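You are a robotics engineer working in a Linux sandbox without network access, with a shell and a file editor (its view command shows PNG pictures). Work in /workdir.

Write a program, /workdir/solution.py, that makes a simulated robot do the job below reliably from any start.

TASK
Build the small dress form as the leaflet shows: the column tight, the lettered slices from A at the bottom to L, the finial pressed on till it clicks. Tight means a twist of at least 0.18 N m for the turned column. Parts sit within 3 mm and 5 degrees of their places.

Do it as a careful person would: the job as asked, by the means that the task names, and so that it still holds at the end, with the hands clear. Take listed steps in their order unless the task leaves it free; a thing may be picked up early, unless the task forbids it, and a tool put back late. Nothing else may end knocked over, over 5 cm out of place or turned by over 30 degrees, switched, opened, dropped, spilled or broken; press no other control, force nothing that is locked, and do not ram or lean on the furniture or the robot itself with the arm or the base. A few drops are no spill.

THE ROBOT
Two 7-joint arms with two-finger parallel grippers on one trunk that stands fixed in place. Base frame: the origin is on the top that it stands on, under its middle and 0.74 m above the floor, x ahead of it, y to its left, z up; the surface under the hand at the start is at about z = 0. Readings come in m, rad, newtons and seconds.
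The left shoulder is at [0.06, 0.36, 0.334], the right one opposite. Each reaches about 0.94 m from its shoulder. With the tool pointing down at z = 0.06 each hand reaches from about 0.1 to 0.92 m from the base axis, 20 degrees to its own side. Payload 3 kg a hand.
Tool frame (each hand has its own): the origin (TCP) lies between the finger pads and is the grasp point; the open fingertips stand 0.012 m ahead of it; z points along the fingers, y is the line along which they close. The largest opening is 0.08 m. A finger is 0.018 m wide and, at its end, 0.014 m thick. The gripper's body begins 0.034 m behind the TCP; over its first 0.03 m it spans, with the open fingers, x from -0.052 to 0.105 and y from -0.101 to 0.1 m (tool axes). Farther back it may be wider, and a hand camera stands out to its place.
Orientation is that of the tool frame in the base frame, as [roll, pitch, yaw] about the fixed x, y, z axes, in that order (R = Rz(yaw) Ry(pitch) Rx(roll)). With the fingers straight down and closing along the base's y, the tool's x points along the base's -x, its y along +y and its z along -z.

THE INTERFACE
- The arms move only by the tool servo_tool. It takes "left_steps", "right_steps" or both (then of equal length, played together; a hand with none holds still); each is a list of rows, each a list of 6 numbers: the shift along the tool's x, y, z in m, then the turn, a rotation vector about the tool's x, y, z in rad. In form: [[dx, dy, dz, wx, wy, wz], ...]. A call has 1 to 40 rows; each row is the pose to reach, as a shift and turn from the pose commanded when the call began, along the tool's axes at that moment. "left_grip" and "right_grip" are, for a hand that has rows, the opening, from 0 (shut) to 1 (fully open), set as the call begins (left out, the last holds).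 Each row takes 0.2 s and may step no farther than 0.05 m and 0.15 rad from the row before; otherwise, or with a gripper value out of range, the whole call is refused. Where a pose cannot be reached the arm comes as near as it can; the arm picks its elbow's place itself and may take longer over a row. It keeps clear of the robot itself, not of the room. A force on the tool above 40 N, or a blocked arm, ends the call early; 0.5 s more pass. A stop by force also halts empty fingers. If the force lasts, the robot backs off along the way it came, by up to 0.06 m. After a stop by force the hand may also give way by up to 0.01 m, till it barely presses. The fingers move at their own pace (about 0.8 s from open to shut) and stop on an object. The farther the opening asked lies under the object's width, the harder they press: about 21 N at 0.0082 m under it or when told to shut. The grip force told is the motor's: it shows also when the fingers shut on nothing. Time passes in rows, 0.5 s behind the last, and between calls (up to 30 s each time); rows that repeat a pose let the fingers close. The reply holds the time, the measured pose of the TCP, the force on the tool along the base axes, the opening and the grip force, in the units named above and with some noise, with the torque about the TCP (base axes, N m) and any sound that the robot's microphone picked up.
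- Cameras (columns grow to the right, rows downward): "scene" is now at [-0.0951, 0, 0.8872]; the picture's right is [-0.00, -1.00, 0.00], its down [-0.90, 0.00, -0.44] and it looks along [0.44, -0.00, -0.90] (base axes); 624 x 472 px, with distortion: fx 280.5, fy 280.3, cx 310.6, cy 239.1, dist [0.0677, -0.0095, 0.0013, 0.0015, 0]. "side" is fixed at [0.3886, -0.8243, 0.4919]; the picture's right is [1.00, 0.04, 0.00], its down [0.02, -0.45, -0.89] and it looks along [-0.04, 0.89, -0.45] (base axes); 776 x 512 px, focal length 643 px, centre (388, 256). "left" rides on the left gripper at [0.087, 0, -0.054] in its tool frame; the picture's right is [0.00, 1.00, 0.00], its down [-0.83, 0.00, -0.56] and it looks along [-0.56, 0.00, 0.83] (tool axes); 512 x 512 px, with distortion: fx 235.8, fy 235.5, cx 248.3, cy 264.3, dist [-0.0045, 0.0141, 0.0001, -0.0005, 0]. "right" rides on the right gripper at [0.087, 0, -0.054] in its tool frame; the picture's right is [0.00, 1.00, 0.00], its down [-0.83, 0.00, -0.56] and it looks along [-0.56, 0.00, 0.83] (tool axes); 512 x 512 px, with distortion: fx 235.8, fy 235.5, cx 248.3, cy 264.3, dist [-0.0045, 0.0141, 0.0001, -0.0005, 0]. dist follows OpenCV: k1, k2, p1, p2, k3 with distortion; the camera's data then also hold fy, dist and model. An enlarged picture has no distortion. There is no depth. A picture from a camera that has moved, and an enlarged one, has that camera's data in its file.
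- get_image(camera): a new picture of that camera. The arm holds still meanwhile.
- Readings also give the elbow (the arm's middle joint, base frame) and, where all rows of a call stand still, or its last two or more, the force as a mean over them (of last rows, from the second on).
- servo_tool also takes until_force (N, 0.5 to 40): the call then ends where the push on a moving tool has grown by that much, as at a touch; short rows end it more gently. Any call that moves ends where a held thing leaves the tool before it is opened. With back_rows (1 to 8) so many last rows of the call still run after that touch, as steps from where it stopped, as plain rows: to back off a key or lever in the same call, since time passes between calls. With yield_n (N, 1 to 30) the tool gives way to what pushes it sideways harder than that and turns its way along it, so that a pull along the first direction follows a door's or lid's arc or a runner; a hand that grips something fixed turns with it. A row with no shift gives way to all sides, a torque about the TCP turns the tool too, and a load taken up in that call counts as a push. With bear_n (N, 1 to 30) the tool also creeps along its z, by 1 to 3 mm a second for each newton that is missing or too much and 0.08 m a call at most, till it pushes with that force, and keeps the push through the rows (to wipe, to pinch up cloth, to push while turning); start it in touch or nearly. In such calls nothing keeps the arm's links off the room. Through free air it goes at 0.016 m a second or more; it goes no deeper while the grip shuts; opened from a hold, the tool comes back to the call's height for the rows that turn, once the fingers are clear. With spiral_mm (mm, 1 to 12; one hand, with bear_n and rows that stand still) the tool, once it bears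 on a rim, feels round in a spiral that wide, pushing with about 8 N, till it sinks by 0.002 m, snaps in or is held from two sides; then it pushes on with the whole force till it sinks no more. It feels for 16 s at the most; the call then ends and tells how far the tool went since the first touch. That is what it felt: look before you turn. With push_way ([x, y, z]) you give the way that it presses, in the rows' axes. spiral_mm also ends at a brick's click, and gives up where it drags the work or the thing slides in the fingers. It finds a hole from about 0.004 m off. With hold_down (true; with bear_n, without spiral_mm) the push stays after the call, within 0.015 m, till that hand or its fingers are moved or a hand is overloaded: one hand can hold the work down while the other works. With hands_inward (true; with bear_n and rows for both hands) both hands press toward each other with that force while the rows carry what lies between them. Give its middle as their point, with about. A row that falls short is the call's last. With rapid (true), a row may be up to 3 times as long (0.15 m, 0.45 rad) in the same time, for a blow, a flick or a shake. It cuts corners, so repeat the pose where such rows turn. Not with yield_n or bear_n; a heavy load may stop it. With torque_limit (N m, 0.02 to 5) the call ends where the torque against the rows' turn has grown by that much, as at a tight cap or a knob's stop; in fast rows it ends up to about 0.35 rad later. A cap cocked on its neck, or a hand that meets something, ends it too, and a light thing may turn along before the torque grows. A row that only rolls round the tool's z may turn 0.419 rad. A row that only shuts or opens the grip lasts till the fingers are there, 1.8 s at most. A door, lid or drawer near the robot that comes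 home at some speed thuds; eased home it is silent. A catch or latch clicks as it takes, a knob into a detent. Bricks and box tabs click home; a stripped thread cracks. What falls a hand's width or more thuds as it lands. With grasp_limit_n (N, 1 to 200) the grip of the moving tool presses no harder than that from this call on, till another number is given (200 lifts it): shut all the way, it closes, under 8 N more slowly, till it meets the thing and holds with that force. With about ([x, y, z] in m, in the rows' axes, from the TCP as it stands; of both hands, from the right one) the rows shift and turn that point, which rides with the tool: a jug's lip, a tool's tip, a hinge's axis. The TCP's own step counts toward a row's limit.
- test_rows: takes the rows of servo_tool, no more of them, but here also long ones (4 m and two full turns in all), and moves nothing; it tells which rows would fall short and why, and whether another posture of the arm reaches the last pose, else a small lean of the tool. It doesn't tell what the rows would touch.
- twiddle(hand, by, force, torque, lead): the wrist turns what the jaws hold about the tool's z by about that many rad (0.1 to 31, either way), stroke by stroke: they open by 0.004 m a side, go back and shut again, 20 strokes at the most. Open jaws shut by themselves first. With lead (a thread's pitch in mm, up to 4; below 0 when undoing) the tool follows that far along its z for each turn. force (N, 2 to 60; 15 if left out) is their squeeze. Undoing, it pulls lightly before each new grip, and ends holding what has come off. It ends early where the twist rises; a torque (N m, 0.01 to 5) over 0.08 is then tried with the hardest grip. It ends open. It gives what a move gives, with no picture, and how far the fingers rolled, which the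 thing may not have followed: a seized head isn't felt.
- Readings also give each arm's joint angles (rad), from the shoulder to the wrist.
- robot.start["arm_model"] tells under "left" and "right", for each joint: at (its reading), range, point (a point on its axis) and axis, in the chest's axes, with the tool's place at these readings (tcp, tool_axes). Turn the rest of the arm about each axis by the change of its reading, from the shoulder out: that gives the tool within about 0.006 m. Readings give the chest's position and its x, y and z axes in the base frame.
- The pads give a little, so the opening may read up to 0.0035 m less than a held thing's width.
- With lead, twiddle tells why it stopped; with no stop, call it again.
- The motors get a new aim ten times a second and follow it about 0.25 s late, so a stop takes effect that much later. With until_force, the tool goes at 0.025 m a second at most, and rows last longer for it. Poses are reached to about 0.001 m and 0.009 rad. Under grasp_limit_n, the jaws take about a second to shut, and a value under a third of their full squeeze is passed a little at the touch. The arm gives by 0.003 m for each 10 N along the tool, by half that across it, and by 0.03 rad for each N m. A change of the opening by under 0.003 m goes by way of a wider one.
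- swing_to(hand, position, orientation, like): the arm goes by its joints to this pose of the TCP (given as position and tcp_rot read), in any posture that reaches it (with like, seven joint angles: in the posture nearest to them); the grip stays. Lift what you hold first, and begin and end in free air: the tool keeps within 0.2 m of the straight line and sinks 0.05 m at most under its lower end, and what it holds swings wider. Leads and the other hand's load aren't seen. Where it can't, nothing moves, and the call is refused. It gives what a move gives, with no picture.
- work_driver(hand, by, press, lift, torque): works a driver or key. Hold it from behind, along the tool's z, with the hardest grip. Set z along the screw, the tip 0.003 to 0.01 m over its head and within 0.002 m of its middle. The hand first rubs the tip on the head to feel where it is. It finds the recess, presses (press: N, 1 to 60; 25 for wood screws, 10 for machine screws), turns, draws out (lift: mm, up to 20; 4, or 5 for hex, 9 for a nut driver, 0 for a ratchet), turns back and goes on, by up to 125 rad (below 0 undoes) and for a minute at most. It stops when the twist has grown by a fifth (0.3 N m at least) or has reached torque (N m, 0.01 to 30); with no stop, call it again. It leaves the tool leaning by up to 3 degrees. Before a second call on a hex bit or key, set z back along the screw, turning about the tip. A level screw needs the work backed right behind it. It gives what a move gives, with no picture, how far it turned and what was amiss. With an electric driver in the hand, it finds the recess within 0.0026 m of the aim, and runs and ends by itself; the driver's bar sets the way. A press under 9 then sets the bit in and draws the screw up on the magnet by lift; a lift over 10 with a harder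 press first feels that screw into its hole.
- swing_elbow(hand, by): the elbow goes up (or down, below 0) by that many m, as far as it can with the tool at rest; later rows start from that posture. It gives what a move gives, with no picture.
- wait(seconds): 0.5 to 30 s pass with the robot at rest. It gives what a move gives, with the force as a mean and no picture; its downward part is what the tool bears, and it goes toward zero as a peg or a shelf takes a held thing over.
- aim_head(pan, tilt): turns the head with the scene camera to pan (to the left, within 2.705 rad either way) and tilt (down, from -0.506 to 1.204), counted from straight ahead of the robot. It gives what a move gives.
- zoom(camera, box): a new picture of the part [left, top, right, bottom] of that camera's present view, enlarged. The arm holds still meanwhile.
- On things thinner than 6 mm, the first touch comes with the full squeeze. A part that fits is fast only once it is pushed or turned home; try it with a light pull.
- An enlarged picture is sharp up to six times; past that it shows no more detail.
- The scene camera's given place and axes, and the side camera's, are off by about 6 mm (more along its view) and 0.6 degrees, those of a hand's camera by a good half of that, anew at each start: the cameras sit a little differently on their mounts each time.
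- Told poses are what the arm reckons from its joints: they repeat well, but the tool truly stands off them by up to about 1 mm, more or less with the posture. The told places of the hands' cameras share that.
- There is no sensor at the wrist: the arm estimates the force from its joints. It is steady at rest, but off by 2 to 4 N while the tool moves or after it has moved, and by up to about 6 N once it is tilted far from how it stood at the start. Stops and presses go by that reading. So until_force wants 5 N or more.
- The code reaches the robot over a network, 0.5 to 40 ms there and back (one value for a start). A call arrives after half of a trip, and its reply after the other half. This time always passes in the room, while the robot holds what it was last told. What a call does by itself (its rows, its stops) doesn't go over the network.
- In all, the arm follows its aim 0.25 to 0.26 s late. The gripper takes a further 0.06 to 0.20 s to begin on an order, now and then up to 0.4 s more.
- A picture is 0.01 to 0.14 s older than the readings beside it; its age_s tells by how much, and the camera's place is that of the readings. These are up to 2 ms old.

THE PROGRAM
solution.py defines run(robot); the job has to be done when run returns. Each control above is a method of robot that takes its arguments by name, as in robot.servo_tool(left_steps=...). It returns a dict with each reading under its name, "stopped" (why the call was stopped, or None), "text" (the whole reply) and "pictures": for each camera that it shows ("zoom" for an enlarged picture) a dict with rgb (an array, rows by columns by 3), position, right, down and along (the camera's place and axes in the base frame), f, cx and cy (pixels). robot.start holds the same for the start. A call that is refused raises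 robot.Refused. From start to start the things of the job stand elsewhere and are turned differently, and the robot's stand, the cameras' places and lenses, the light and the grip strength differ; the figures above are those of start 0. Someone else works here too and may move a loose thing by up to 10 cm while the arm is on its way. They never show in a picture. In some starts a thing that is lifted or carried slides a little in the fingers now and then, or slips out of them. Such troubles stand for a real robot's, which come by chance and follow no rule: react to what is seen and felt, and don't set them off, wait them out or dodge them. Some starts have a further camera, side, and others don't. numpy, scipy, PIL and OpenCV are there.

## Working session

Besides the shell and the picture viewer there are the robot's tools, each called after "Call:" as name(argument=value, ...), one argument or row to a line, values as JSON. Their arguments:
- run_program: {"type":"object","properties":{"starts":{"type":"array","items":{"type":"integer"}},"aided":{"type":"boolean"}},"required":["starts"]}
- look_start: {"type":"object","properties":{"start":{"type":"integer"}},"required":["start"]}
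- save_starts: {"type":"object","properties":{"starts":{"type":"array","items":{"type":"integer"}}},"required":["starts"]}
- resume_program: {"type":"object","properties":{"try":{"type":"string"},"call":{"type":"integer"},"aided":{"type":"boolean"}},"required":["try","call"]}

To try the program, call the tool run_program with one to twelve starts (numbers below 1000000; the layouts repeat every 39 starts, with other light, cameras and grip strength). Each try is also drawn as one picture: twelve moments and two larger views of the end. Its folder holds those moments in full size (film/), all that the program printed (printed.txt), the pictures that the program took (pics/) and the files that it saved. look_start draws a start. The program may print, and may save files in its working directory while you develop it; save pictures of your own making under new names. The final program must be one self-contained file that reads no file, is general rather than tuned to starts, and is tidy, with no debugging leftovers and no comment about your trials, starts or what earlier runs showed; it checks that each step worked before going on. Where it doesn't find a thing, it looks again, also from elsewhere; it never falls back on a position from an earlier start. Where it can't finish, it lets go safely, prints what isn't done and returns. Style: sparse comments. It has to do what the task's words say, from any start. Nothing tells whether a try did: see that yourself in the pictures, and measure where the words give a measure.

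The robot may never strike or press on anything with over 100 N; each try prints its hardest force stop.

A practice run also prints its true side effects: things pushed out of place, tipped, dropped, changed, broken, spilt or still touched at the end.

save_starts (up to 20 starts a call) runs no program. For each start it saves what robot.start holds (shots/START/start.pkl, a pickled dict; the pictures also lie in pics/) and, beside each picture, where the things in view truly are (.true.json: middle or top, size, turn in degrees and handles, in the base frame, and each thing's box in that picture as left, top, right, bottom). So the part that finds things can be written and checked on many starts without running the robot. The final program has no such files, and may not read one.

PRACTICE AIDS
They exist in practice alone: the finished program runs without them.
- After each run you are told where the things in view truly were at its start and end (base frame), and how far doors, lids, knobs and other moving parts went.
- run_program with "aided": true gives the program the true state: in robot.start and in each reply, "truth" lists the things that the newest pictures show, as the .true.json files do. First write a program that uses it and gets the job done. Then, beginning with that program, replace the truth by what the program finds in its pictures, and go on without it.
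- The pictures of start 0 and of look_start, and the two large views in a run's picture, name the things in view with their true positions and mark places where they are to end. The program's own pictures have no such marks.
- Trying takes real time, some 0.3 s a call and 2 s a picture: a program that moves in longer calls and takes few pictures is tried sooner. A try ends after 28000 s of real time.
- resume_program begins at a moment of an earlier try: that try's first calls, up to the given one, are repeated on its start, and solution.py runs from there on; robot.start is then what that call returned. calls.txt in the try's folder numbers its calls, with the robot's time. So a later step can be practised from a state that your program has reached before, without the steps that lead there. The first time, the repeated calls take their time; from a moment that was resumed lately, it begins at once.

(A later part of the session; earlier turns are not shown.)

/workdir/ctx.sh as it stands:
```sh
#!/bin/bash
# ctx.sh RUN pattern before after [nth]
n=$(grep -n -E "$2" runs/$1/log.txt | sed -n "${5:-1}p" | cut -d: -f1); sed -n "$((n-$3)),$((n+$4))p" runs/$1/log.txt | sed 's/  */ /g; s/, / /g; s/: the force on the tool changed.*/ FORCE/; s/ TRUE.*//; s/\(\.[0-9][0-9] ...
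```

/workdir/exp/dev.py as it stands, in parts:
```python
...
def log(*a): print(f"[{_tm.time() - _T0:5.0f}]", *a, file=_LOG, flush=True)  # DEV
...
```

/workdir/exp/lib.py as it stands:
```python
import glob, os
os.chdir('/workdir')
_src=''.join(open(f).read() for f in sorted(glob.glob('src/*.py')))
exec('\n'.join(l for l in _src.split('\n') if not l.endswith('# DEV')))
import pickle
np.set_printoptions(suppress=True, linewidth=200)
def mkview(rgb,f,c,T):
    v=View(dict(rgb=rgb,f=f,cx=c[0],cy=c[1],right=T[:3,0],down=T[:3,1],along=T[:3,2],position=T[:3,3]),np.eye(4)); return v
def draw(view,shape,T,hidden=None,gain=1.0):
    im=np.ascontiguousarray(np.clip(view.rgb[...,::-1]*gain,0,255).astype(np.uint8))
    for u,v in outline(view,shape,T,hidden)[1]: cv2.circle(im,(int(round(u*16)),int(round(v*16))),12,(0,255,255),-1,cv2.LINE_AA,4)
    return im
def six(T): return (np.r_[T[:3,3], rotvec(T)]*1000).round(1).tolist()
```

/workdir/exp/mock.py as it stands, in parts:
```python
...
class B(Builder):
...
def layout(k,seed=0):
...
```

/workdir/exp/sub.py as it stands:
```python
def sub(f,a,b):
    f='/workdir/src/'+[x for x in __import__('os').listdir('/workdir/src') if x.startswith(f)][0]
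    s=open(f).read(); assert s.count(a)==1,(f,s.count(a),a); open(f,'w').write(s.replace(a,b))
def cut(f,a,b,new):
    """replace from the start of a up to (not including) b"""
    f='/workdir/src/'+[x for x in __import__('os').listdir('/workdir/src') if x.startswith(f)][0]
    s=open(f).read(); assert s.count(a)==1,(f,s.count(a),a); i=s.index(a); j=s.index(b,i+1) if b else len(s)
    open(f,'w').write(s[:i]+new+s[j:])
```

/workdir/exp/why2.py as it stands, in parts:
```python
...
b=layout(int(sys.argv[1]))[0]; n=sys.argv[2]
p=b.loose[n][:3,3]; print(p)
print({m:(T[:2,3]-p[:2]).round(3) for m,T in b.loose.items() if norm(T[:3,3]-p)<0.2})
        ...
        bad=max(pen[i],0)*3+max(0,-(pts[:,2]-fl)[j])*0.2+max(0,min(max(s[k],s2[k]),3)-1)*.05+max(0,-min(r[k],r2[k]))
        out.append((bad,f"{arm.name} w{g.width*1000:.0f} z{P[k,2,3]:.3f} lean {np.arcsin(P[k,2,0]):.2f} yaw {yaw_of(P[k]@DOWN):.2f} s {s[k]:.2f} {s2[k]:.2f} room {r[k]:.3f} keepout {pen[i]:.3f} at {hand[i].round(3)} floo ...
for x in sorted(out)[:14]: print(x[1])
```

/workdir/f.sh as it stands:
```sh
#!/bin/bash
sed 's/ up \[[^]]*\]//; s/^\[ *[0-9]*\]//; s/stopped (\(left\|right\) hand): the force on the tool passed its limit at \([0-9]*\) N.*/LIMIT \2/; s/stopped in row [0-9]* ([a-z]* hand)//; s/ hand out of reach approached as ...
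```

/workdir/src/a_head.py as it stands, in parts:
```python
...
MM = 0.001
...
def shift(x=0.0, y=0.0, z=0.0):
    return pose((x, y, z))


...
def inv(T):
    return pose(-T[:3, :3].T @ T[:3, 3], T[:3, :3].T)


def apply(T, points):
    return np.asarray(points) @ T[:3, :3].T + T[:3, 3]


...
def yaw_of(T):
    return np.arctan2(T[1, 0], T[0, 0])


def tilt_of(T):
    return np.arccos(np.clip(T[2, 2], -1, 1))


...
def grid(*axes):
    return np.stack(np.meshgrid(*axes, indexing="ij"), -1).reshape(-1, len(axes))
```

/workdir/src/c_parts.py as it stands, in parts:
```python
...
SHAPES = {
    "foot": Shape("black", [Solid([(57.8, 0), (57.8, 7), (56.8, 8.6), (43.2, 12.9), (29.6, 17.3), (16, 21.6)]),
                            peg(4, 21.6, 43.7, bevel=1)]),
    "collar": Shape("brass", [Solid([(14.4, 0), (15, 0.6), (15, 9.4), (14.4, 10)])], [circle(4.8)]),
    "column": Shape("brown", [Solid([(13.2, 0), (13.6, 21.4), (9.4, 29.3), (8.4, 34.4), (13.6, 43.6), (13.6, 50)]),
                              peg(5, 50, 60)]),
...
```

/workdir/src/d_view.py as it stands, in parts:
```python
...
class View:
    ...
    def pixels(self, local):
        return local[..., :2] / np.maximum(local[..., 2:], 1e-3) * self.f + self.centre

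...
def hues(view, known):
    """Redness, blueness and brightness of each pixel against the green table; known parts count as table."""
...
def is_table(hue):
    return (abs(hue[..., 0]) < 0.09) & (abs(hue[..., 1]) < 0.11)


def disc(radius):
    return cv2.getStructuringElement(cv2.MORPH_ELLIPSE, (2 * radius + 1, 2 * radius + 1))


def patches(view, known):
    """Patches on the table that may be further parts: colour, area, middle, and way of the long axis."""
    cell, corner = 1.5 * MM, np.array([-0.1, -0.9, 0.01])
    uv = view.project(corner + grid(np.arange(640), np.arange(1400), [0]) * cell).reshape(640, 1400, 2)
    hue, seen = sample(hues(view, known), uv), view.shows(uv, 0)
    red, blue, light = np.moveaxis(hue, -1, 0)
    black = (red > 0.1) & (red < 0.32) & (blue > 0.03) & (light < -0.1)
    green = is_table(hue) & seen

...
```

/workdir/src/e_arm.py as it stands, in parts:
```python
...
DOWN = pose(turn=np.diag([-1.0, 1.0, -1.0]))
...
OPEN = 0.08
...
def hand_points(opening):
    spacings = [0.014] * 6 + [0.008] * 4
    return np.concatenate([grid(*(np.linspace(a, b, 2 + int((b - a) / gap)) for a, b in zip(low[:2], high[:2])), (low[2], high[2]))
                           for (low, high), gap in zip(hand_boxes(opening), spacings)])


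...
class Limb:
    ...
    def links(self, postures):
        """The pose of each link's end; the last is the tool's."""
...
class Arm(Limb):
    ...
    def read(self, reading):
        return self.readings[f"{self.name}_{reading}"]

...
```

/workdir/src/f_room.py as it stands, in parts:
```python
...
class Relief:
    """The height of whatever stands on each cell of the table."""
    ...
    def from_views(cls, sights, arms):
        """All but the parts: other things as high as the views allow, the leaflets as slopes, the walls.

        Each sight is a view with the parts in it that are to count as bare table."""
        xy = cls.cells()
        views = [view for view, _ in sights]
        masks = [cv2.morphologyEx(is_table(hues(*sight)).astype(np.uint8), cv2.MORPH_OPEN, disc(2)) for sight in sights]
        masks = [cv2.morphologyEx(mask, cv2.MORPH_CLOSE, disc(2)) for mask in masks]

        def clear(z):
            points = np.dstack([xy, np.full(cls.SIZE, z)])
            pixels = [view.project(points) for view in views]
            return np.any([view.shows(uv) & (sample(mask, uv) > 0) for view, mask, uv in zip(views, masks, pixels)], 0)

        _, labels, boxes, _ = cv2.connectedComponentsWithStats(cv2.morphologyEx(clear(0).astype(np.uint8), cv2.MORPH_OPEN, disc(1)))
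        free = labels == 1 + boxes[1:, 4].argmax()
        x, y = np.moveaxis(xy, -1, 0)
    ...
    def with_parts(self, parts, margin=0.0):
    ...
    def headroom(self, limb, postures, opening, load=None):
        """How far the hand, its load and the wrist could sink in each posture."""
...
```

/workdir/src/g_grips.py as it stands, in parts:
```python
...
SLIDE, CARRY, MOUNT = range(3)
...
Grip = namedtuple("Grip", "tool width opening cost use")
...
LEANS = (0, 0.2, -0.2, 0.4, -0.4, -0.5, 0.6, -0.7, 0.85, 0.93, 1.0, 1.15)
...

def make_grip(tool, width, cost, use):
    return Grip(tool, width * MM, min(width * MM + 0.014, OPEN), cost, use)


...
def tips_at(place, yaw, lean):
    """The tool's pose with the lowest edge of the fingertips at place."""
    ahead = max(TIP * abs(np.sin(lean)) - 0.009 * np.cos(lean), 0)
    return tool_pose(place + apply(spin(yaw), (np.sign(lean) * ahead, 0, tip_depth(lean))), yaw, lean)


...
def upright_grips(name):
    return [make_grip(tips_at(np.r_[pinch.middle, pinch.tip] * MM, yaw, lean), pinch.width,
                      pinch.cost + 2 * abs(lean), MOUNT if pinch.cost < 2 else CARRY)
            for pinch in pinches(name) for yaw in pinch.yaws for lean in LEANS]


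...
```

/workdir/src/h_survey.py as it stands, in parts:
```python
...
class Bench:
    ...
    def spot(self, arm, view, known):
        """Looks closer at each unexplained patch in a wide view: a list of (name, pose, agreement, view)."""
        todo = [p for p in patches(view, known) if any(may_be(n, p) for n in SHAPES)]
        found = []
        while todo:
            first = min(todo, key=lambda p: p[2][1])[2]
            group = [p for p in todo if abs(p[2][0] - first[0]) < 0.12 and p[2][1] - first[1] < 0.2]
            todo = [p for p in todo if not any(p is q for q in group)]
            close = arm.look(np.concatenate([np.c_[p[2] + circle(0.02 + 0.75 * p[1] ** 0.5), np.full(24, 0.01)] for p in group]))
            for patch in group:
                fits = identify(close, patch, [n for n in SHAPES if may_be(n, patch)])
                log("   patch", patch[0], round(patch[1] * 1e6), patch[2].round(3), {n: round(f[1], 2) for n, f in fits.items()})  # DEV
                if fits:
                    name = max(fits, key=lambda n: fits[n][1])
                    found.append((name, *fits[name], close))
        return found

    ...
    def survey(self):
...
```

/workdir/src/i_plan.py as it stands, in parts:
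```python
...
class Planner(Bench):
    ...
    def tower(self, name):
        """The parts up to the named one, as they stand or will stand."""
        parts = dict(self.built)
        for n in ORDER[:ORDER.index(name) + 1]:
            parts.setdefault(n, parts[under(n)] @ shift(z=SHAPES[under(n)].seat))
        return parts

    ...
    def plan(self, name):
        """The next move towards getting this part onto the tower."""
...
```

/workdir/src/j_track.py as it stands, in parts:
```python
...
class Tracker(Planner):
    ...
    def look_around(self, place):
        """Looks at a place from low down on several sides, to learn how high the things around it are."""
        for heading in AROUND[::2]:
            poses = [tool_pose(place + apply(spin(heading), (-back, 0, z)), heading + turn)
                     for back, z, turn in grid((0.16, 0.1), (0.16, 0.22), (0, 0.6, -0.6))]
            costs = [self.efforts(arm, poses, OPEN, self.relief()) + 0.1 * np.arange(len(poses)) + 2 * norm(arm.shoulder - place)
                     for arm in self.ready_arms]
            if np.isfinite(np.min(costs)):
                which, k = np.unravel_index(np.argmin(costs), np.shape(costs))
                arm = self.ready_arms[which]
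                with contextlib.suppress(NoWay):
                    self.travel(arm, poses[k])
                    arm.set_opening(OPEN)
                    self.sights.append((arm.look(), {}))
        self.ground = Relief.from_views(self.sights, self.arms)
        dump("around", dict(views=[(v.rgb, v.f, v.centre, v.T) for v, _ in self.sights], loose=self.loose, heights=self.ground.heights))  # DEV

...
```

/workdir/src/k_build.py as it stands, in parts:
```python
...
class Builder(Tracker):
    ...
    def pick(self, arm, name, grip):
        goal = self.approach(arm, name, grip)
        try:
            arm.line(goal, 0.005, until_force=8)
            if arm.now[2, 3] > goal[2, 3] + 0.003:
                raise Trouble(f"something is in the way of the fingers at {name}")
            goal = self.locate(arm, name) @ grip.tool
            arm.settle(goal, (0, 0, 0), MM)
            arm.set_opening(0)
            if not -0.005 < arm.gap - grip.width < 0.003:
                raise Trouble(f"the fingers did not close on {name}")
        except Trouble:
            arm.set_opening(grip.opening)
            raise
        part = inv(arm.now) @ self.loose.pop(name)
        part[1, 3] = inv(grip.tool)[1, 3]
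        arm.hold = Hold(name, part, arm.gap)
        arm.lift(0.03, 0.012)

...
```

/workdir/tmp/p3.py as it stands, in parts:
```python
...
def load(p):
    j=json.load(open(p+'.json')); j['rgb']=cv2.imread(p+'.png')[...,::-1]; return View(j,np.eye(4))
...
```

```bash
cd /workdir && ./ctx.sh 019_start25 TROUBLE 24 2 1 | cut -c1-210; cat > exp/ar.py <<'E'
exec(open('/workdir/exp/lib.py').read())
import sys
s=pickle.load(open(f'runs/{sys.argv[1]}/around.pkl','rb'))
h=Relief(s['heights']).with_parts(s['loose']).heights
im=cv2.applyColorMap((np.clip(h/0.15,0,1)*255).astype(np.uint8),cv2.COLORMAP_JET); im[h==0]=255
im=np.ascontiguousarray(im[60:240,75:475]); im=cv2.resize(im,None,fx=3,fy=3,interpolation=0)
vs=[cv2.resize(v[0][...,::-1],(300,300)) for v in s['views'][3:]][-8:]; vs+=[vs[0]*0]*(8-len(vs))
cv2.imwrite('tmp/m.png',np.vstack([im,np.hstack(vs[:4]),np.hstack(vs[4:])]))
E
python3 exp/ar.py 019_start25
```

```text
 612.0 r [169.8 236.9 160.1] yaw 2.17 gap 79.7 F [0.6 0.6 0.9] M [1.35 0.39 0.03 1.99 -0.02 0.74 -0.76]
 613.1 r [170.1 236.5 229.9] yaw 2.17 gap 79.7 F [0.7 1.9 3.0] M [1.33 0.28 0.05 1.96 -0.02 0.89 -0.77]
 614.5 r swing [283.7 283.5 160.1] yaw 2.35 gap 79.7 F [0.0 2.9 1.4] M [1.18 0.59 0.05 1.66 -0.04 0.88 -1.09]
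 615.2 r [283.3 283.5 160.3] yaw 2.35 gap 79.7 F [0.6 2.8 1.6] M [1.18 0.59 0.05 1.66 -0.04 0.88 -1.09]
 618.1 r [233.2 139.4 312.6] yaw 2.35 gap 79.7 F [1.4 2.2 2.1] M [1.13 -0.03 0.09 2.16 0.00 1.01 -1.12] right (row 6: the arm would meet the other arm; short by 0.01 m and 0.0 rad)
 618.9 r [233.6 139.6 312.7] yaw 2.35 gap 79.7 F [0.8 1.7 2.3] M [1.13 -0.03 0.09 2.16 0.00 1.01 -1.12] right (row 1: the arm would meet the other arm; short by 0.02 m and 0.0 rad)
 619.9 r [233.6 139.6 312.7] yaw 2.35 gap 79.7 F [0.7 2.0 1.9] M [1.13 -0.03 0.09 2.16 0.00 1.01 -1.12] right (row 1: the arm would meet the other arm; short by 0.04 m and 0.0 rad)
 621.7 r swing [219.6 -37.0 403.8] yaw 2.12 gap 79.7 F [1.8 1.5 1.3] M [1.10 -0.63 0.00 2.48 0.00 1.29 -1.00]
 624.2 r swing [459.8 -360.5 403.9] yaw -0.00 gap 79.7 F [2.6 3.3 2.2] M [0.00 -0.49 -0.00 2.38 -0.00 1.25 0.00]
 629.4 l swing [338.1 397.6 239.7] yaw 3.14 gap 68.2 F [0.3 -0.4 0.5] M [-0.13 -0.77 0.00 3.00 -0.00 0.90 -3.27]
 630.7 l [330.2 396.7 219.9] yaw -3.14 gap 68.2 F [0.7 -0.8 0.6] M [0.33 -0.85 -0.59 3.03 -0.54 0.94 -2.88]
 631.6 l [330.2 396.8 220.0] yaw -3.14 gap 80.0 F [0.3 0.5 0.3] M [0.33 -0.85 -0.59 3.03 -0.54 0.94 -2.88]
 632.5 l [329.5 396.9 240.1] yaw -3.14 gap 80.0 F [0.2 0.4 0.7] M [0.33 -0.91 -0.56 3.00 -0.51 1.03 -2.88]
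 634.7 l swing [296.9 510.0 240.3] yaw -2.36 gap 80.0 F [-0.3 -0.7 1.0] M [-0.54 -0.77 -0.02 3.00 -0.01 0.91 -2.91]
 636.1 l [284.2 510.0 220.1] yaw -2.36 gap 80.0 F [0.5 0.9 0.0] M [-0.04 -0.91 -0.69 3.02 -0.64 1.00 -2.48]
 636.8 l [284.2 509.8 220.0] yaw -2.36 gap 80.0 F [0.3 0.6 0.5] M [-0.04 -0.91 -0.68 3.02 -0.64 1.00 -2.48]
 STEP neck t 636.8
 PLAN neck left 8.0 grip 4.8 lean 1.15 use 1 [225.0 240.5 0.0] yaw 0.0
 640.6 l [284.1 509.8 220.0] yaw -2.36 gap 19.9 F [-0.1 1.0 -0.2] M [-0.04 -0.91 -0.68 3.02 -0.64 1.00 -2.48]
 641.6 l [283.1 509.6 259.7] yaw -2.36 gap 19.9 F [-0.3 0.7 -0.2] M [-0.03 -1.01 -0.62 2.97 -0.57 1.15 -2.49]
 645.6 l swing [184.7 398.7 91.5] yaw -0.08 gap 19.9 F [-0.2 0.2 -3.0] M [-0.04 0.20 -0.04 2.80 -0.14 1.28 -0.03]
 646.4 l [178.1 396.0 72.2] yaw -0.06 gap 19.9 F [0.7 -0.2 -1.1] M [-0.03 0.28 -0.04 2.80 -0.14 1.21 -0.01]
 measure 1 neck 0.86 [168.5 395.9 0.6] yaw 18.4 moved [-1.9 -0.2 0.6 -1.9 1.1 0.0]
 647.2 l [176.3 395.9 62.9] yaw -0.06 gap 19.9 F [-0.1 1.5 -0.9] M [-0.03 0.31 -0.04 2.79 -0.14 1.18 -0.01] left (row 1: the arm would meet the robot's body; short by 0.00 m and 0.0 rad)
 TROUBLE NoWay the left hand fell short
 649.8 l [385.2 396.4 363.9] yaw -0.06 gap 19.9 F [0.1 -0.4 -1.7] M [-0.01 0.06 -0.01 2.01 -0.12 2.20 -0.11]
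 STEP neck t 649.8
```

View /workdir/tmp/m.png

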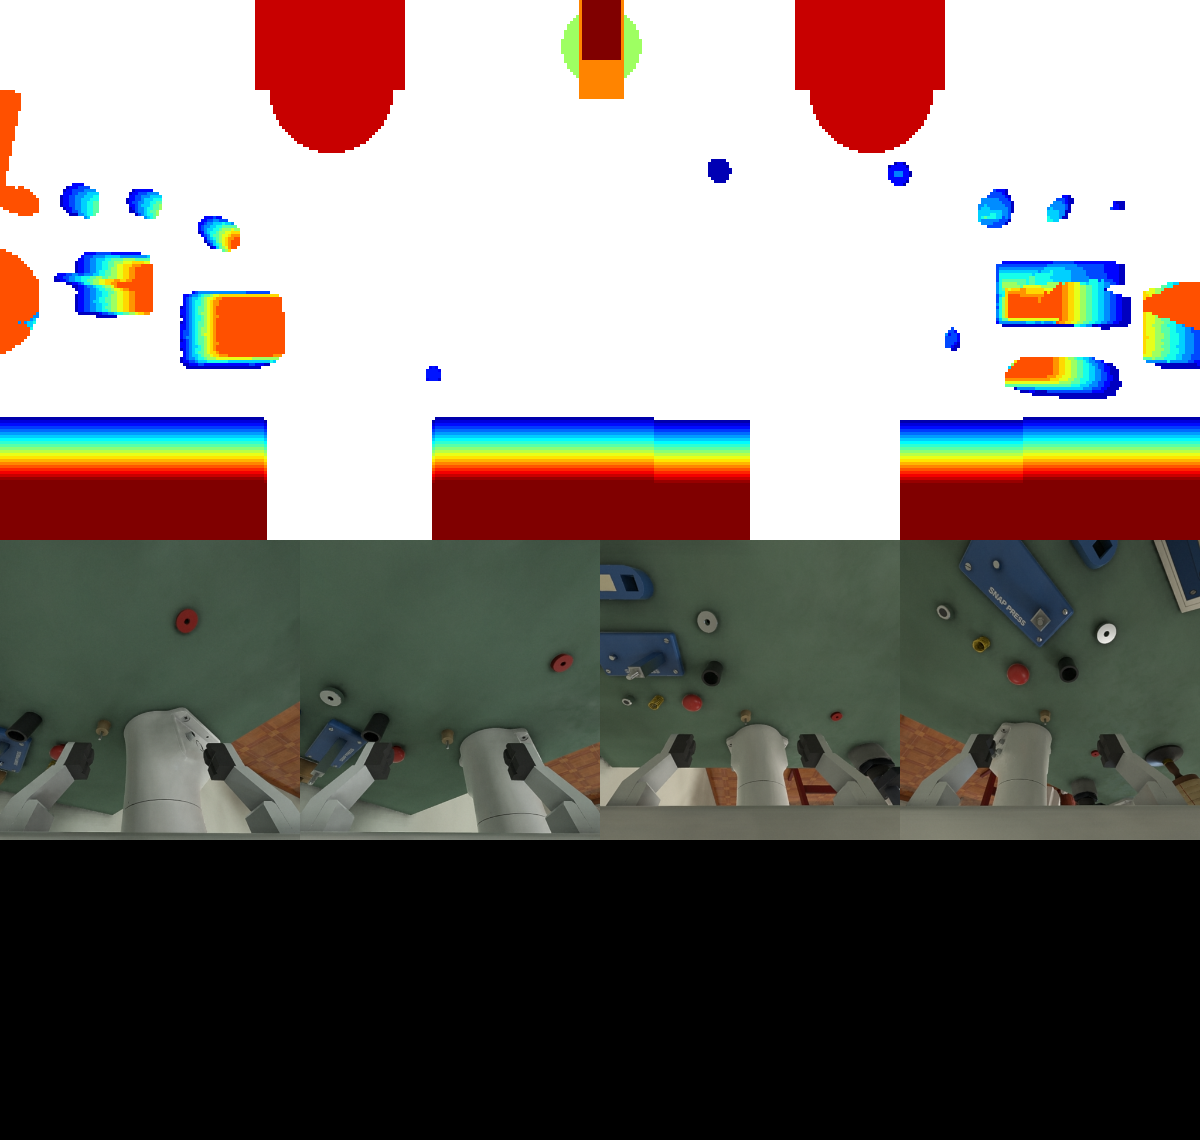

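```bash
cd /workdir && cat > exp/ko.py <<'E'
import sys; sys.path.insert(0,'/workdir/exp')
from mock import *
b=B(R); out=[]
for f in sorted(glob.glob('runs/01[6-9]*/log.txt')+glob.glob('runs/0[2-9]*/log.txt')):
    for l in open(f):
        m=re.match(r'\[ *\d+\] +([\d.]+) ([lr]) \w+ \[(.*?)\] yaw (\S+) gap (\S+) F .*? M \[(.*?)\](.*)',l)
        if not m: continue
        q=np.array(eval(m[6]))
        if len(q)!=7: continue
        p=np.array(eval(m[3]))*MM
        if np.hypot(p[0]-0.06,abs(p[1])-0.36)>0.25 or p[2]>0.2: continue
        arm=b.arms[m[2]=='r']; T=arm.links(q[None])[0,6]; T[:3,3]=p
        hand=hand_points(round(float(m[5])*MM,3)); P=apply(T,hand); r=np.hypot(P[:,0]-0.06,abs(P[:,1])-0.36); r[P[:,2]>0.16]=1; i=r.argmin()
        stop="robot's body" in m[7]
        if stop or r[i]<0.108: out.append((r[i],f"{f[5:17]} {m[1]} {m[2]} r {r[i]:.4f} z {P[i,2]:.3f} ang {np.arctan2(abs(P[i,1])-0.36,P[i,0]-0.06):.2f} at {hand[i].round(3)} lean {tilt_of(T@DOWN):.2f} gap {m[5]} {'STOP' if stop else ''}"))
for o in sorted(out): print(o[1])
E
python3 exp/ko.py
cat > exp/t2.py <<'E'
exec(open('/workdir/exp/lib.py').read())
s=pickle.load(open('runs/019_start25/around.pkl','rb'))
rows=[]
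for v in [s['views'][k] for k in (1,3,5,6)]:
    view=mkview(*v); h=hues(view,{})
    t=is_table(h)
    g=lambda a,s: cv2.applyColorMap(np.clip(128+a*s,0,255).astype(np.uint8),cv2.COLORMAP_JET)
    rows.append(np.hstack([cv2.resize(x,(300,300)) for x in (np.where(t[...,None],view.rgb[...,::-1],np.uint8([0,0,255])),g(h[...,0],500),g(h[...,1],500),g(h[...,2],100))]))
cv2.imwrite('tmp/m.png',np.vstack(rows))
E
python3 exp/t2.py
```

```text
019_start25/ 647.2 l r 0.1007 z 0.066 ang 0.12 at [ 0.009 -0.024  0.012] lean 1.15 gap 19.9 STOP
018_start8/l 300.5 l r 0.1021 z 0.128 ang -0.31 at [-0.032 -0.102 -0.07 ] lean 0.20 gap 69.9 
018_start31/ 515.9 l r 0.1022 z 0.121 ang -1.29 at [-0.032  0.102 -0.07 ] lean 0.20 gap 51.9 
018_start31/ 513.0 l r 0.1023 z 0.091 ang -1.30 at [-0.032  0.102 -0.07 ] lean 0.20 gap 67.5 
019_start25/ 646.4 l r 0.1025 z 0.075 ang 0.12 at [ 0.009 -0.024  0.012] lean 1.16 gap 19.9 
018_start2/l 256.8 l r 0.1026 z 0.078 ang 0.57 at [ 0.024  0.102 -0.034] lean 0.85 gap 68.5 
018_start31/ 511.5 l r 0.1027 z 0.114 ang -1.29 at [-0.032  0.102 -0.07 ] lean 0.20 gap 67.5 
018_start31/ 514.8 l r 0.1028 z 0.091 ang -1.29 at [-0.032  0.102 -0.07 ] lean 0.20 gap 51.9 
018_start2/l 261.1 l r 0.1028 z 0.087 ang 0.57 at [ 0.024  0.102 -0.034] lean 0.85 gap 53.1 
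018_start31/ 510.6 l r 0.1031 z 0.129 ang -1.32 at [-0.032  0.102 -0.07 ] lean 0.20 gap 67.5 
018_start15/ 606.9 r r 0.1035 z 0.118 ang -0.63 at [-0.054 -0.006 -0.04 ] lean 0.50 gap 38.5 
018_start2/l 255.9 l r 0.1036 z 0.094 ang 0.57 at [ 0.024  0.102 -0.034] lean 0.85 gap 68.5 
018_start37/ 63.8 l r 0.1037 z 0.087 ang 0.46 at [ 0.024 -0.102 -0.034] lean 0.85 gap 43.2 
018_start2/l 258.3 l r 0.1037 z 0.057 ang 0.57 at [ 0.024  0.102 -0.034] lean 0.85 gap 68.5 
018_start2/l 260.0 l r 0.1037 z 0.057 ang 0.57 at [ 0.024  0.102 -0.034] lean 0.85 gap 53.1 
018_start37/ 61.0 l r 0.1039 z 0.057 ang 0.46 at [ 0.024 -0.102 -0.034] lean 0.85 gap 57.9 
018_start37/ 62.6 l r 0.1039 z 0.057 ang 0.46 at [ 0.024 -0.102 -0.034] lean 0.85 gap 43.2 
018_start8/l 302.9 l r 0.1040 z 0.091 ang -0.32 at [-0.032 -0.102 -0.07 ] lean 0.20 gap 69.9 
018_start8/l 305.7 l r 0.1040 z 0.121 ang -0.32 at [-0.032 -0.102 -0.07 ] lean 0.20 gap 55.4 
018_start8/l 304.6 l r 0.1041 z 0.091 ang -0.31 at [-0.032 -0.102 -0.07 ] lean 0.20 gap 55.4 
018_start15/ 608.8 r r 0.1041 z 0.084 ang -0.63 at [-0.054 -0.006 -0.04 ] lean 0.50 gap 38.5 
017_start15/ 561.2 r r 0.1041 z 0.133 ang -0.63 at [-0.054 -0.006 -0.04 ] lean 0.50 gap 38.7 
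018_start15/ 610.2 r r 0.1042 z 0.084 ang -0.63 at [-0.054 -0.006 -0.04 ] lean 0.50 gap 23.4 
018_start15/ 606.0 r r 0.1043 z 0.133 ang -0.72 at [-0.054  0.006 -0.04 ] lean 0.50 gap 38.5 
017_start15/ 564.9 r r 0.1045 z 0.084 ang -0.74 at [-0.054  0.006 -0.04 ] lean 0.50 gap 38.7 
017_start15/ 565.8 r r 0.1045 z 0.084 ang -0.74 at [-0.054  0.006 -0.04 ] lean 0.50 gap 23.4 
018_start37/ 59.4 l r 0.1047 z 0.078 ang 0.45 at [ 0.024 -0.102 -0.034] lean 0.85 gap 57.9 
018_start37/ 58.5 l r 0.1047 z 0.094 ang 0.45 at [ 0.024 -0.102 -0.034] lean 0.85 gap 57.9 
018_start7/l 437.7 r r 0.1048 z 0.094 ang -0.66 at [ 0.112  0.015 -0.056] lean 0.00 gap 67.8 
018_start37/ 518.4 l r 0.1048 z 0.046 ang -0.90 at [ 0.009 -0.054  0.012] lean 0.85 gap 80.0 STOP
018_start15/ 611.4 r r 0.1048 z 0.114 ang -0.63 at [-0.054 -0.006 -0.04 ] lean 0.50 gap 23.1 
017_start30/ 610.9 r r 0.1049 z 0.145 ang 0.06 at [ 0.1   -0.005 -0.045] lean 0.85 gap 30.8 
017_start4/l 251.7 l r 0.1049 z 0.128 ang -0.32 at [ 0.032 -0.102 -0.07 ] lean 0.20 gap 70.7 
017_start15/ 564.0 r r 0.1050 z 0.083 ang -0.63 at [-0.054 -0.006 -0.04 ] lean 0.50 gap 38.7 
018_start7/l 436.8 r r 0.1050 z 0.135 ang -0.66 at [ 0.112  0.015 -0.082] lean 0.00 gap 67.8 
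017_start15/ 562.1 r r 0.1051 z 0.118 ang -0.73 at [-0.054  0.006 -0.04 ] lean 0.50 gap 38.7 
018_start8/l 301.4 l r 0.1051 z 0.113 ang -0.31 at [-0.032 -0.102 -0.07 ] lean 0.20 gap 69.9 
017_start31/ 50.9 r r 0.1052 z 0.084 ang 0.79 at [ 0.024 -0.102 -0.034] lean 0.80 gap 80.0 
017_start30/ 614.5 r r 0.1052 z 0.152 ang 0.05 at [ 0.1   -0.005 -0.045] lean 0.85 gap 16.1 
018_start8/l 320.9 l r 0.1053 z 0.092 ang -0.39 at [ 0.024  0.102 -0.034] lean 0.93 gap 67.6 
017_start15/ 566.9 r r 0.1053 z 0.114 ang -0.73 at [-0.054  0.006 -0.04 ] lean 0.50 gap 23.4 
018_start37/ 509.5 l r 0.1053 z 0.055 ang -0.89 at [ 0.009 -0.054  0.012] lean 0.85 gap 80.0 STOP
018_start37/ 517.5 l r 0.1054 z 0.053 ang -0.89 at [ 0.009 -0.054  0.012] lean 0.85 gap 80.0 
017_start31/ 51.7 r r 0.1055 z 0.069 ang 0.79 at [ 0.024 -0.102 -0.034] lean 0.80 gap 80.0 
018_start7/l 439.2 r r 0.1055 z 0.071 ang -0.66 at [ 0.112  0.015 -0.056] lean 0.00 gap 67.8 
017_start31/ 52.5 r r 0.1055 z 0.069 ang 0.79 at [ 0.024 -0.102 -0.034] lean 0.80 gap 80.0 
017_start30/ 613.4 r r 0.1055 z 0.122 ang 0.05 at [ 0.1   -0.005 -0.045] lean 0.85 gap 16.1 
018_start37/ 510.4 l r 0.1055 z 0.051 ang -0.89 at [ 0.009 -0.054  0.012] lean 0.85 gap 80.0 STOP
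018_start8/l 325.9 l r 0.1056 z 0.090 ang -0.39 at [ 0.024  0.102 -0.034] lean 0.93 gap 53.1 
018_start8/l 323.1 l r 0.1056 z 0.060 ang -0.40 at [ 0.024  0.102 -0.034] lean 0.93 gap 67.6 
017_start4/l 254.1 l r 0.1056 z 0.090 ang -0.32 at [ 0.032 -0.102 -0.07 ] lean 0.20 gap 70.7 
017_start30/ 612.4 r r 0.1056 z 0.122 ang 0.05 at [ 0.1   -0.005 -0.045] lean 0.85 gap 30.8 
017_start31/ 53.8 r r 0.1057 z 0.066 ang 0.79 at [ 0.024 -0.102 -0.034] lean 0.80 gap 80.0 
017_start31/ 54.5 r r 0.1058 z 0.066 ang 0.79 at [ 0.024 -0.102 -0.034] lean 0.80 gap 80.0 
017_start4/l 252.5 l r 0.1058 z 0.113 ang -0.32 at [ 0.032 -0.102 -0.07 ] lean 0.20 gap 70.7 
017_start4/l 256.9 l r 0.1058 z 0.121 ang -0.32 at [ 0.032 -0.102 -0.07 ] lean 0.20 gap 55.5 
018_start7/l 441.9 r r 0.1059 z 0.126 ang -0.67 at [ 0.112  0.015 -0.082] lean 0.00 gap 52.9 
018_start31/ 56.5 r r 0.1059 z 0.152 ang 0.22 at [ 0.1    0.005 -0.045] lean 1.01 gap 49.9 
018_start8/l 326.8 l r 0.1059 z 0.131 ang -0.40 at [ 0.024  0.102 -0.034] lean 0.93 gap 53.1 
018_start8/l 321.8 l r 0.1060 z 0.077 ang -0.40 at [ 0.024  0.102 -0.034] lean 0.93 gap 67.6 
018_start7/l 440.8 r r 0.1060 z 0.071 ang -0.67 at [ 0.112  0.015 -0.056] lean 0.00 gap 52.9 
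018_start8/l 320.1 l r 0.1060 z 0.124 ang -0.97 at [0.009 0.048 0.012] lean 0.93 gap 67.6 
017_start4/l 255.8 l r 0.1061 z 0.090 ang -0.32 at [ 0.032 -0.102 -0.07 ] lean 0.21 gap 55.5 
018_start8/l 324.8 l r 0.1063 z 0.060 ang -0.40 at [ 0.024  0.102 -0.034] lean 0.93 gap 53.1 
017_start31/ 50.2 r r 0.1065 z 0.104 ang 0.79 at [ 0.024 -0.102 -0.034] lean 0.80 gap 80.0 
018_start31/ 58.6 r r 0.1068 z 0.137 ang 0.22 at [ 0.1    0.005 -0.045] lean 1.00 gap 0.0 
018_start2/l 451.8 r r 0.1072 z 0.124 ang -0.61 at [-0.032 -0.102 -0.07 ] lean 0.00 gap 58.5 
018_start2/l 452.7 r r 0.1073 z 0.107 ang -0.60 at [-0.032 -0.102 -0.07 ] lean 0.00 gap 58.5 
018_start2/l 454.2 r r 0.1074 z 0.084 ang -0.61 at [-0.032 -0.102 -0.07 ] lean 0.00 gap 58.5 
018_start31/ 60.2 r r 0.1075 z 0.133 ang 0.23 at [ 0.1    0.005 -0.045] lean 1.00 gap 0.0 
018_start37/ 530.2 r r 0.1076 z 0.111 ang -0.64 at [-0.054  0.018 -0.04 ] lean 0.40 gap 49.6 
018_start2/l 456.0 r r 0.1078 z 0.084 ang -0.61 at [-0.032 -0.102 -0.07 ] lean 0.00 gap 43.0 
018_start31/ 57.3 r r 0.1078 z 0.137 ang 0.22 at [ 0.1    0.005 -0.045] lean 1.01 gap 49.9 
018_start31/ 60.9 r r 0.1079 z 0.133 ang 0.23 at [ 0.1    0.005 -0.045] lean 1.00 gap 0.0 
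```

View /workdir/tmp/m.png

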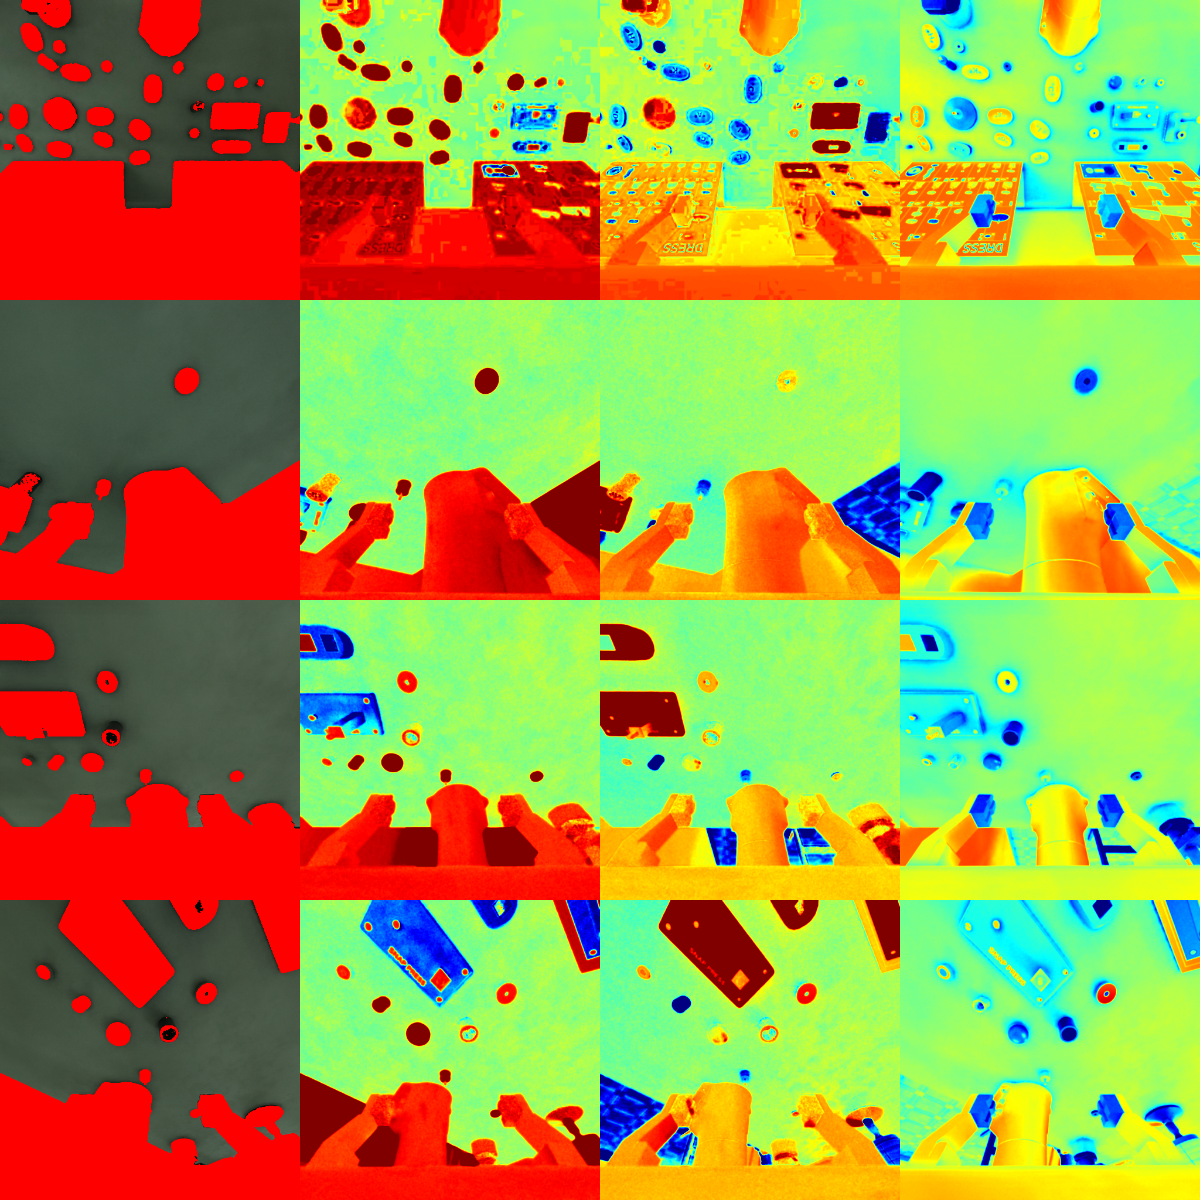

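```bash
cd /workdir && cat > exp/t2.py <<'E'
exec(open('/workdir/exp/lib.py').read())
res=[]
for f in sorted(glob.glob('runs/01[1-9]*/survey.pkl')):
    s=pickle.load(open(f,'rb'))
    for k,v in enumerate(s['views'][:3]):
        view=mkview(*v); h=hues(view,{}); t=is_table(h)
        im=view.rgb[...,::-1].copy(); im[~t]//=2; im[~t,0]+=100
        im[t&(h[...,2]<-0.55)]=(0,255,255); im[t&(h[...,2]<-0.75)]=(0,0,255)
        res.append(((t&(h[...,2]<-0.65)).sum(),f[5:16],k,im))
seen=set(); out=[]
for n,f,k,im in sorted(res,key=lambda r:-r[0]):
    if (f[4:],k) not in seen: seen.add((f[4:],k)); out.append((n,f,k,im))
print([(o[0],o[1][9:],o[2]) for o in out[:12]])
ones=[o for o in out if o[2]==1]
sel=out[:3]+ones[-3:]
cv2.imwrite('tmp/m.png',np.vstack([np.hstack([o[3][:380] for o in sel[i:i+3]]) for i in (0,3)]))
E
python3 exp/t2.py
```

```text
[(np.int64(2266), '8/', 2), (np.int64(1629), '15', 2), (np.int64(1181), '4/', 2), (np.int64(1117), '7/', 2), (np.int64(985), '0/', 2), (np.int64(971), '30', 2), (np.int64(955), '37', 2), (np.int64(884), '30', 1), (np.int64(821), '4/', 0), (np.int64(816), '15', 1), (np.int64(793), '5/', 1), (np.int64(765), '10', 2)]
```

View /workdir/tmp/m.png

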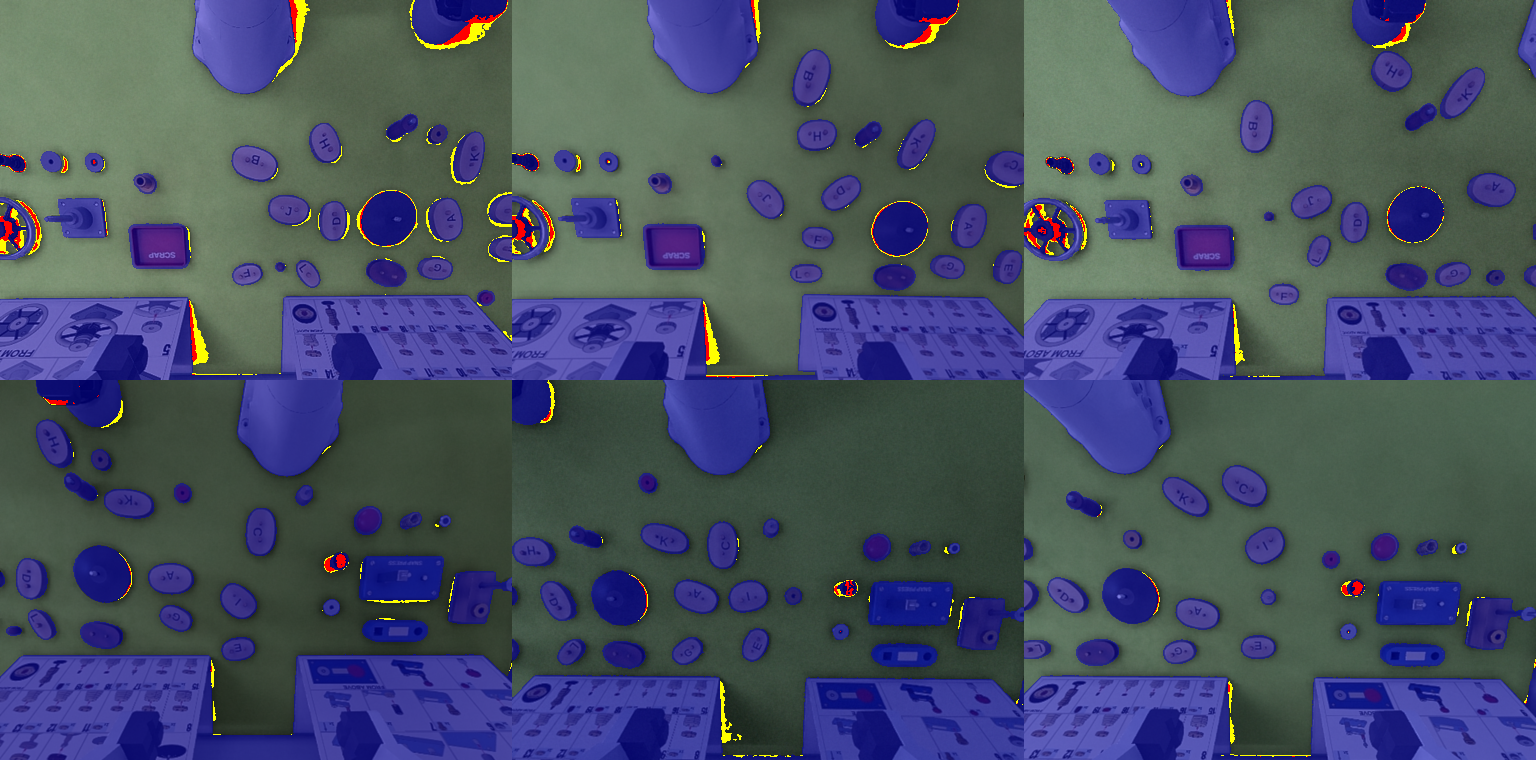

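```bash
cd /workdir && python3 - <<'E'
exec(open('/workdir/exp/sub.py').read())
sub('d','''def patches(view, known):''','''def bare_table(view, known):
    """A mask of the table's pixels. Black things mirror its hue, but are much darker than it."""
    hue = hues(view, known)
    green, light = is_table(hue).astype(np.float32), hue[..., 2]
    around = cv2.GaussianBlur(light * green, (0, 0), 20) / (cv2.GaussianBlur(green, (0, 0), 20) + 1e-3)
    mask = cv2.morphologyEx((green * (light > around - 0.45)).astype(np.uint8), cv2.MORPH_OPEN, disc(2))
    return cv2.morphologyEx(mask, cv2.MORPH_CLOSE, disc(2))


def patches(view, known):''')
sub('f','''        views = [view for view, _ in sights]
        masks = [cv2.morphologyEx(is_table(hues(*sight)).astype(np.uint8), cv2.MORPH_OPEN, disc(2)) for sight in sights]
        masks = [cv2.morphologyEx(mask, cv2.MORPH_CLOSE, disc(2)) for mask in masks]
''','''        views, masks = [view for view, _ in sights], [bare_table(*sight) for sight in sights]
''')
sub('g','''def make_grip(tool, width, cost, use):
    return Grip(tool, width * MM, min(width * MM + 0.014, OPEN), cost, use)
''','''def make_grip(tool, width, cost, use, aside=0.0):
    return Grip(tool @ shift(y=aside), width * MM, min(width * MM + 0.014 + 2 * abs(aside), OPEN), cost, use)
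''')
sub('g','''    return [make_grip(tips_at(np.r_[pinch.middle, pinch.tip] * MM, yaw, lean), pinch.width,
                      pinch.cost + 2 * abs(lean), MOUNT if pinch.cost < 2 else CARRY)
            for pinch in pinches(name) for yaw in pinch.yaws for lean in LEANS]
''','''    found = []
    for pinch in pinches(name):
        for yaw, lean in itertools.product(pinch.yaws, LEANS):
            tool, cost = tips_at(np.r_[pinch.middle, pinch.tip] * MM, yaw, lean), pinch.cost + 2 * abs(lean)
            found.append(make_grip(tool, pinch.width, cost, MOUNT if pinch.cost < 2 else CARRY))
            if not SHAPES[name].flat and pinch.tip <= 12:
                # With the hand to one side, a closing finger pushes the part to the middle.
                found += [make_grip(tool, pinch.width, cost + 3, CARRY, aside) for aside in (0.021, -0.021)]
    return found
''')
sub('k','''        part[1, 3] = inv(grip.tool)[1, 3]
''','''        part[1, 3] = 0.0 if SHAPES[name].round else inv(grip.tool)[1, 3]
''')
sub('j','''grid((0.16, 0.1), (0.16, 0.22), (0, 0.6, -0.6))]''','''grid((0.16, 0.1), (0.11, 0.16, 0.22), (0, 0.6, -0.6))]''')
E
cat > exp/t3.py <<'E'
import sys; sys.path.insert(0,'/workdir/exp')
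from mock import *
b=layout(25)[0]
s=pickle.load(open('runs/019_start25/around.pkl','rb')); sv=pickle.load(open('runs/018_start25/survey.pkl','rb'))
b.built=b.tower('L'); b.loose=s['loose']; b.loose['neck'][:2,3]=(0.1685,0.3959)
for n in (3,7):
    b.ground=Relief.from_views([(mkview(*v),sv['loose'] if k<3 else {}) for k,v in enumerate(s['views'][:n])],b.arms)
    p=b.plan('neck'); print(p.cost, p.arm and (p.grip.opening,p.grip.cost,tilt_of(b.loose['neck']@p.grip.tool@DOWN),yaw_of(b.loose['neck']@p.grip.tool@DOWN)))
    i,j=(np.array([0.18,0.44])-Relief.CORNER)/0.004
    for row in (b.ground.heights[int(i):int(i)+36:2,int(j):int(j)+30]*100).round().astype(int): print(''.join('.123456789abc'[h] for h in row))
E
python3 exp/t3.py
```

```text
inf None
..............................
....................2222211...
................45555443332211
................77766554443221
................98877665543321
................a9988766544321
................ba998876544321
.................ba9877653211.
...................9865.......
..............................
..............................
..............................
..............................
....67555433221.......54444444
.bba998776542111.....998aaaaaa
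.cccba8765542111.....ccccccccc
.ccba98751111........ccccccccc
.....................ccccccccc
inf None
..............................
..............................
....................333321....
.................4444443332...
................445444444331..
................555555554431..
................56766655343...
.................444433331....
..............................
..............................
..............................
..............................
..............................
....4655......................
..567776655...........33333333
..667887654...........35555555
.456778751............36666666
......................46888887
```

```bash
cd /workdir && python3 - <<'E'
s=open('exp/why2.py').read()
head,body=s.split("p=b.loose[n][:3,3]; print(p)")
body="p=b.loose[n][:3,3]; print(p)"+body
body=body.replace("floor {(pts[:,2]-fl)[j]:.3f}","op {g.opening:.3f} all {rel.headroom(arm,q[k:k+1],g.opening)[0]:.3f} floor {(pts[:,2]-fl)[j]:.3f}").replace("[:14]","[:8]")
open('exp/why2.py','w').write(head.split("b=layout")[0]+"def why(b,n):\n"+''.join('    '+l+'\n' for l in body.splitlines())+"if __name__=='__main__': why(layout(int(sys.argv[1]))[0],sys.argv[2])\n")
E
sed -i 's/^from mock import \*/from why2 import */; s/for n in (3,7)/for n in (7,)/; /for row in/d' exp/t3.py; echo "    why(b,'neck')" >> exp/t3.py; python3 exp/t3.py
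```

```text
inf None
[ 0.1685      0.3959     -0.00000484]
{'neck': array([0., 0.])}
left w6 z0.037 lean 1.00 yaw 0.32 s 0.00 0.00 room 0.040 keepout -0.003 at [ 0.009 -0.01   0.012] op 0.020 all -0.007 floor -0.002 at [-0.032  0.088 -0.07 ] [0.218 0.505 0.048]
left w24 z0.026 lean 1.00 yaw 0.32 s 0.00 0.00 room 0.044 keepout -0.004 at [ 0.009 -0.019  0.012] op 0.038 all -0.018 floor -0.013 at [-0.032  0.088 -0.07 ] [0.218 0.505 0.037]
left w24 z0.026 lean 1.00 yaw 0.32 s 0.04 0.04 room 0.046 keepout -0.004 at [ 0.009 -0.04   0.012] op 0.080 all -0.018 floor -0.013 at [-0.032  0.061 -0.07 ] [0.22  0.5   0.037]
left w24 z0.026 lean 1.00 yaw 0.32 s 0.04 0.04 room 0.046 keepout -0.004 at [0.009 0.04  0.012] op 0.080 all -0.013 floor -0.013 at [-0.032  0.102 -0.07 ] [0.22  0.498 0.037]
left w25 z0.022 lean 1.00 yaw 0.32 s 0.00 0.00 room 0.046 keepout -0.004 at [ 0.009 -0.02   0.012] op 0.039 all -0.022 floor -0.018 at [-0.032  0.088 -0.07 ] [0.218 0.505 0.032]
left w25 z0.022 lean 1.00 yaw 0.32 s 0.04 0.04 room 0.048 keepout -0.004 at [ 0.009 -0.04   0.012] op 0.080 all -0.022 floor -0.018 at [-0.032  0.061 -0.07 ] [0.22  0.5   0.032]
left w25 z0.022 lean 1.00 yaw 0.32 s 0.04 0.04 room 0.048 keepout -0.004 at [0.009 0.04  0.012] op 0.080 all -0.018 floor -0.018 at [-0.032  0.102 -0.07 ] [0.22  0.498 0.032]
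left w6 z0.036 lean 1.15 yaw 0.32 s 0.00 0.00 room 0.059 keepout -0.005 at [ 0.009 -0.01   0.012] op 0.020 all -0.026 floor -0.020 at [-0.032  0.02  -0.13 ] [0.294 0.459 0.06 ]
```

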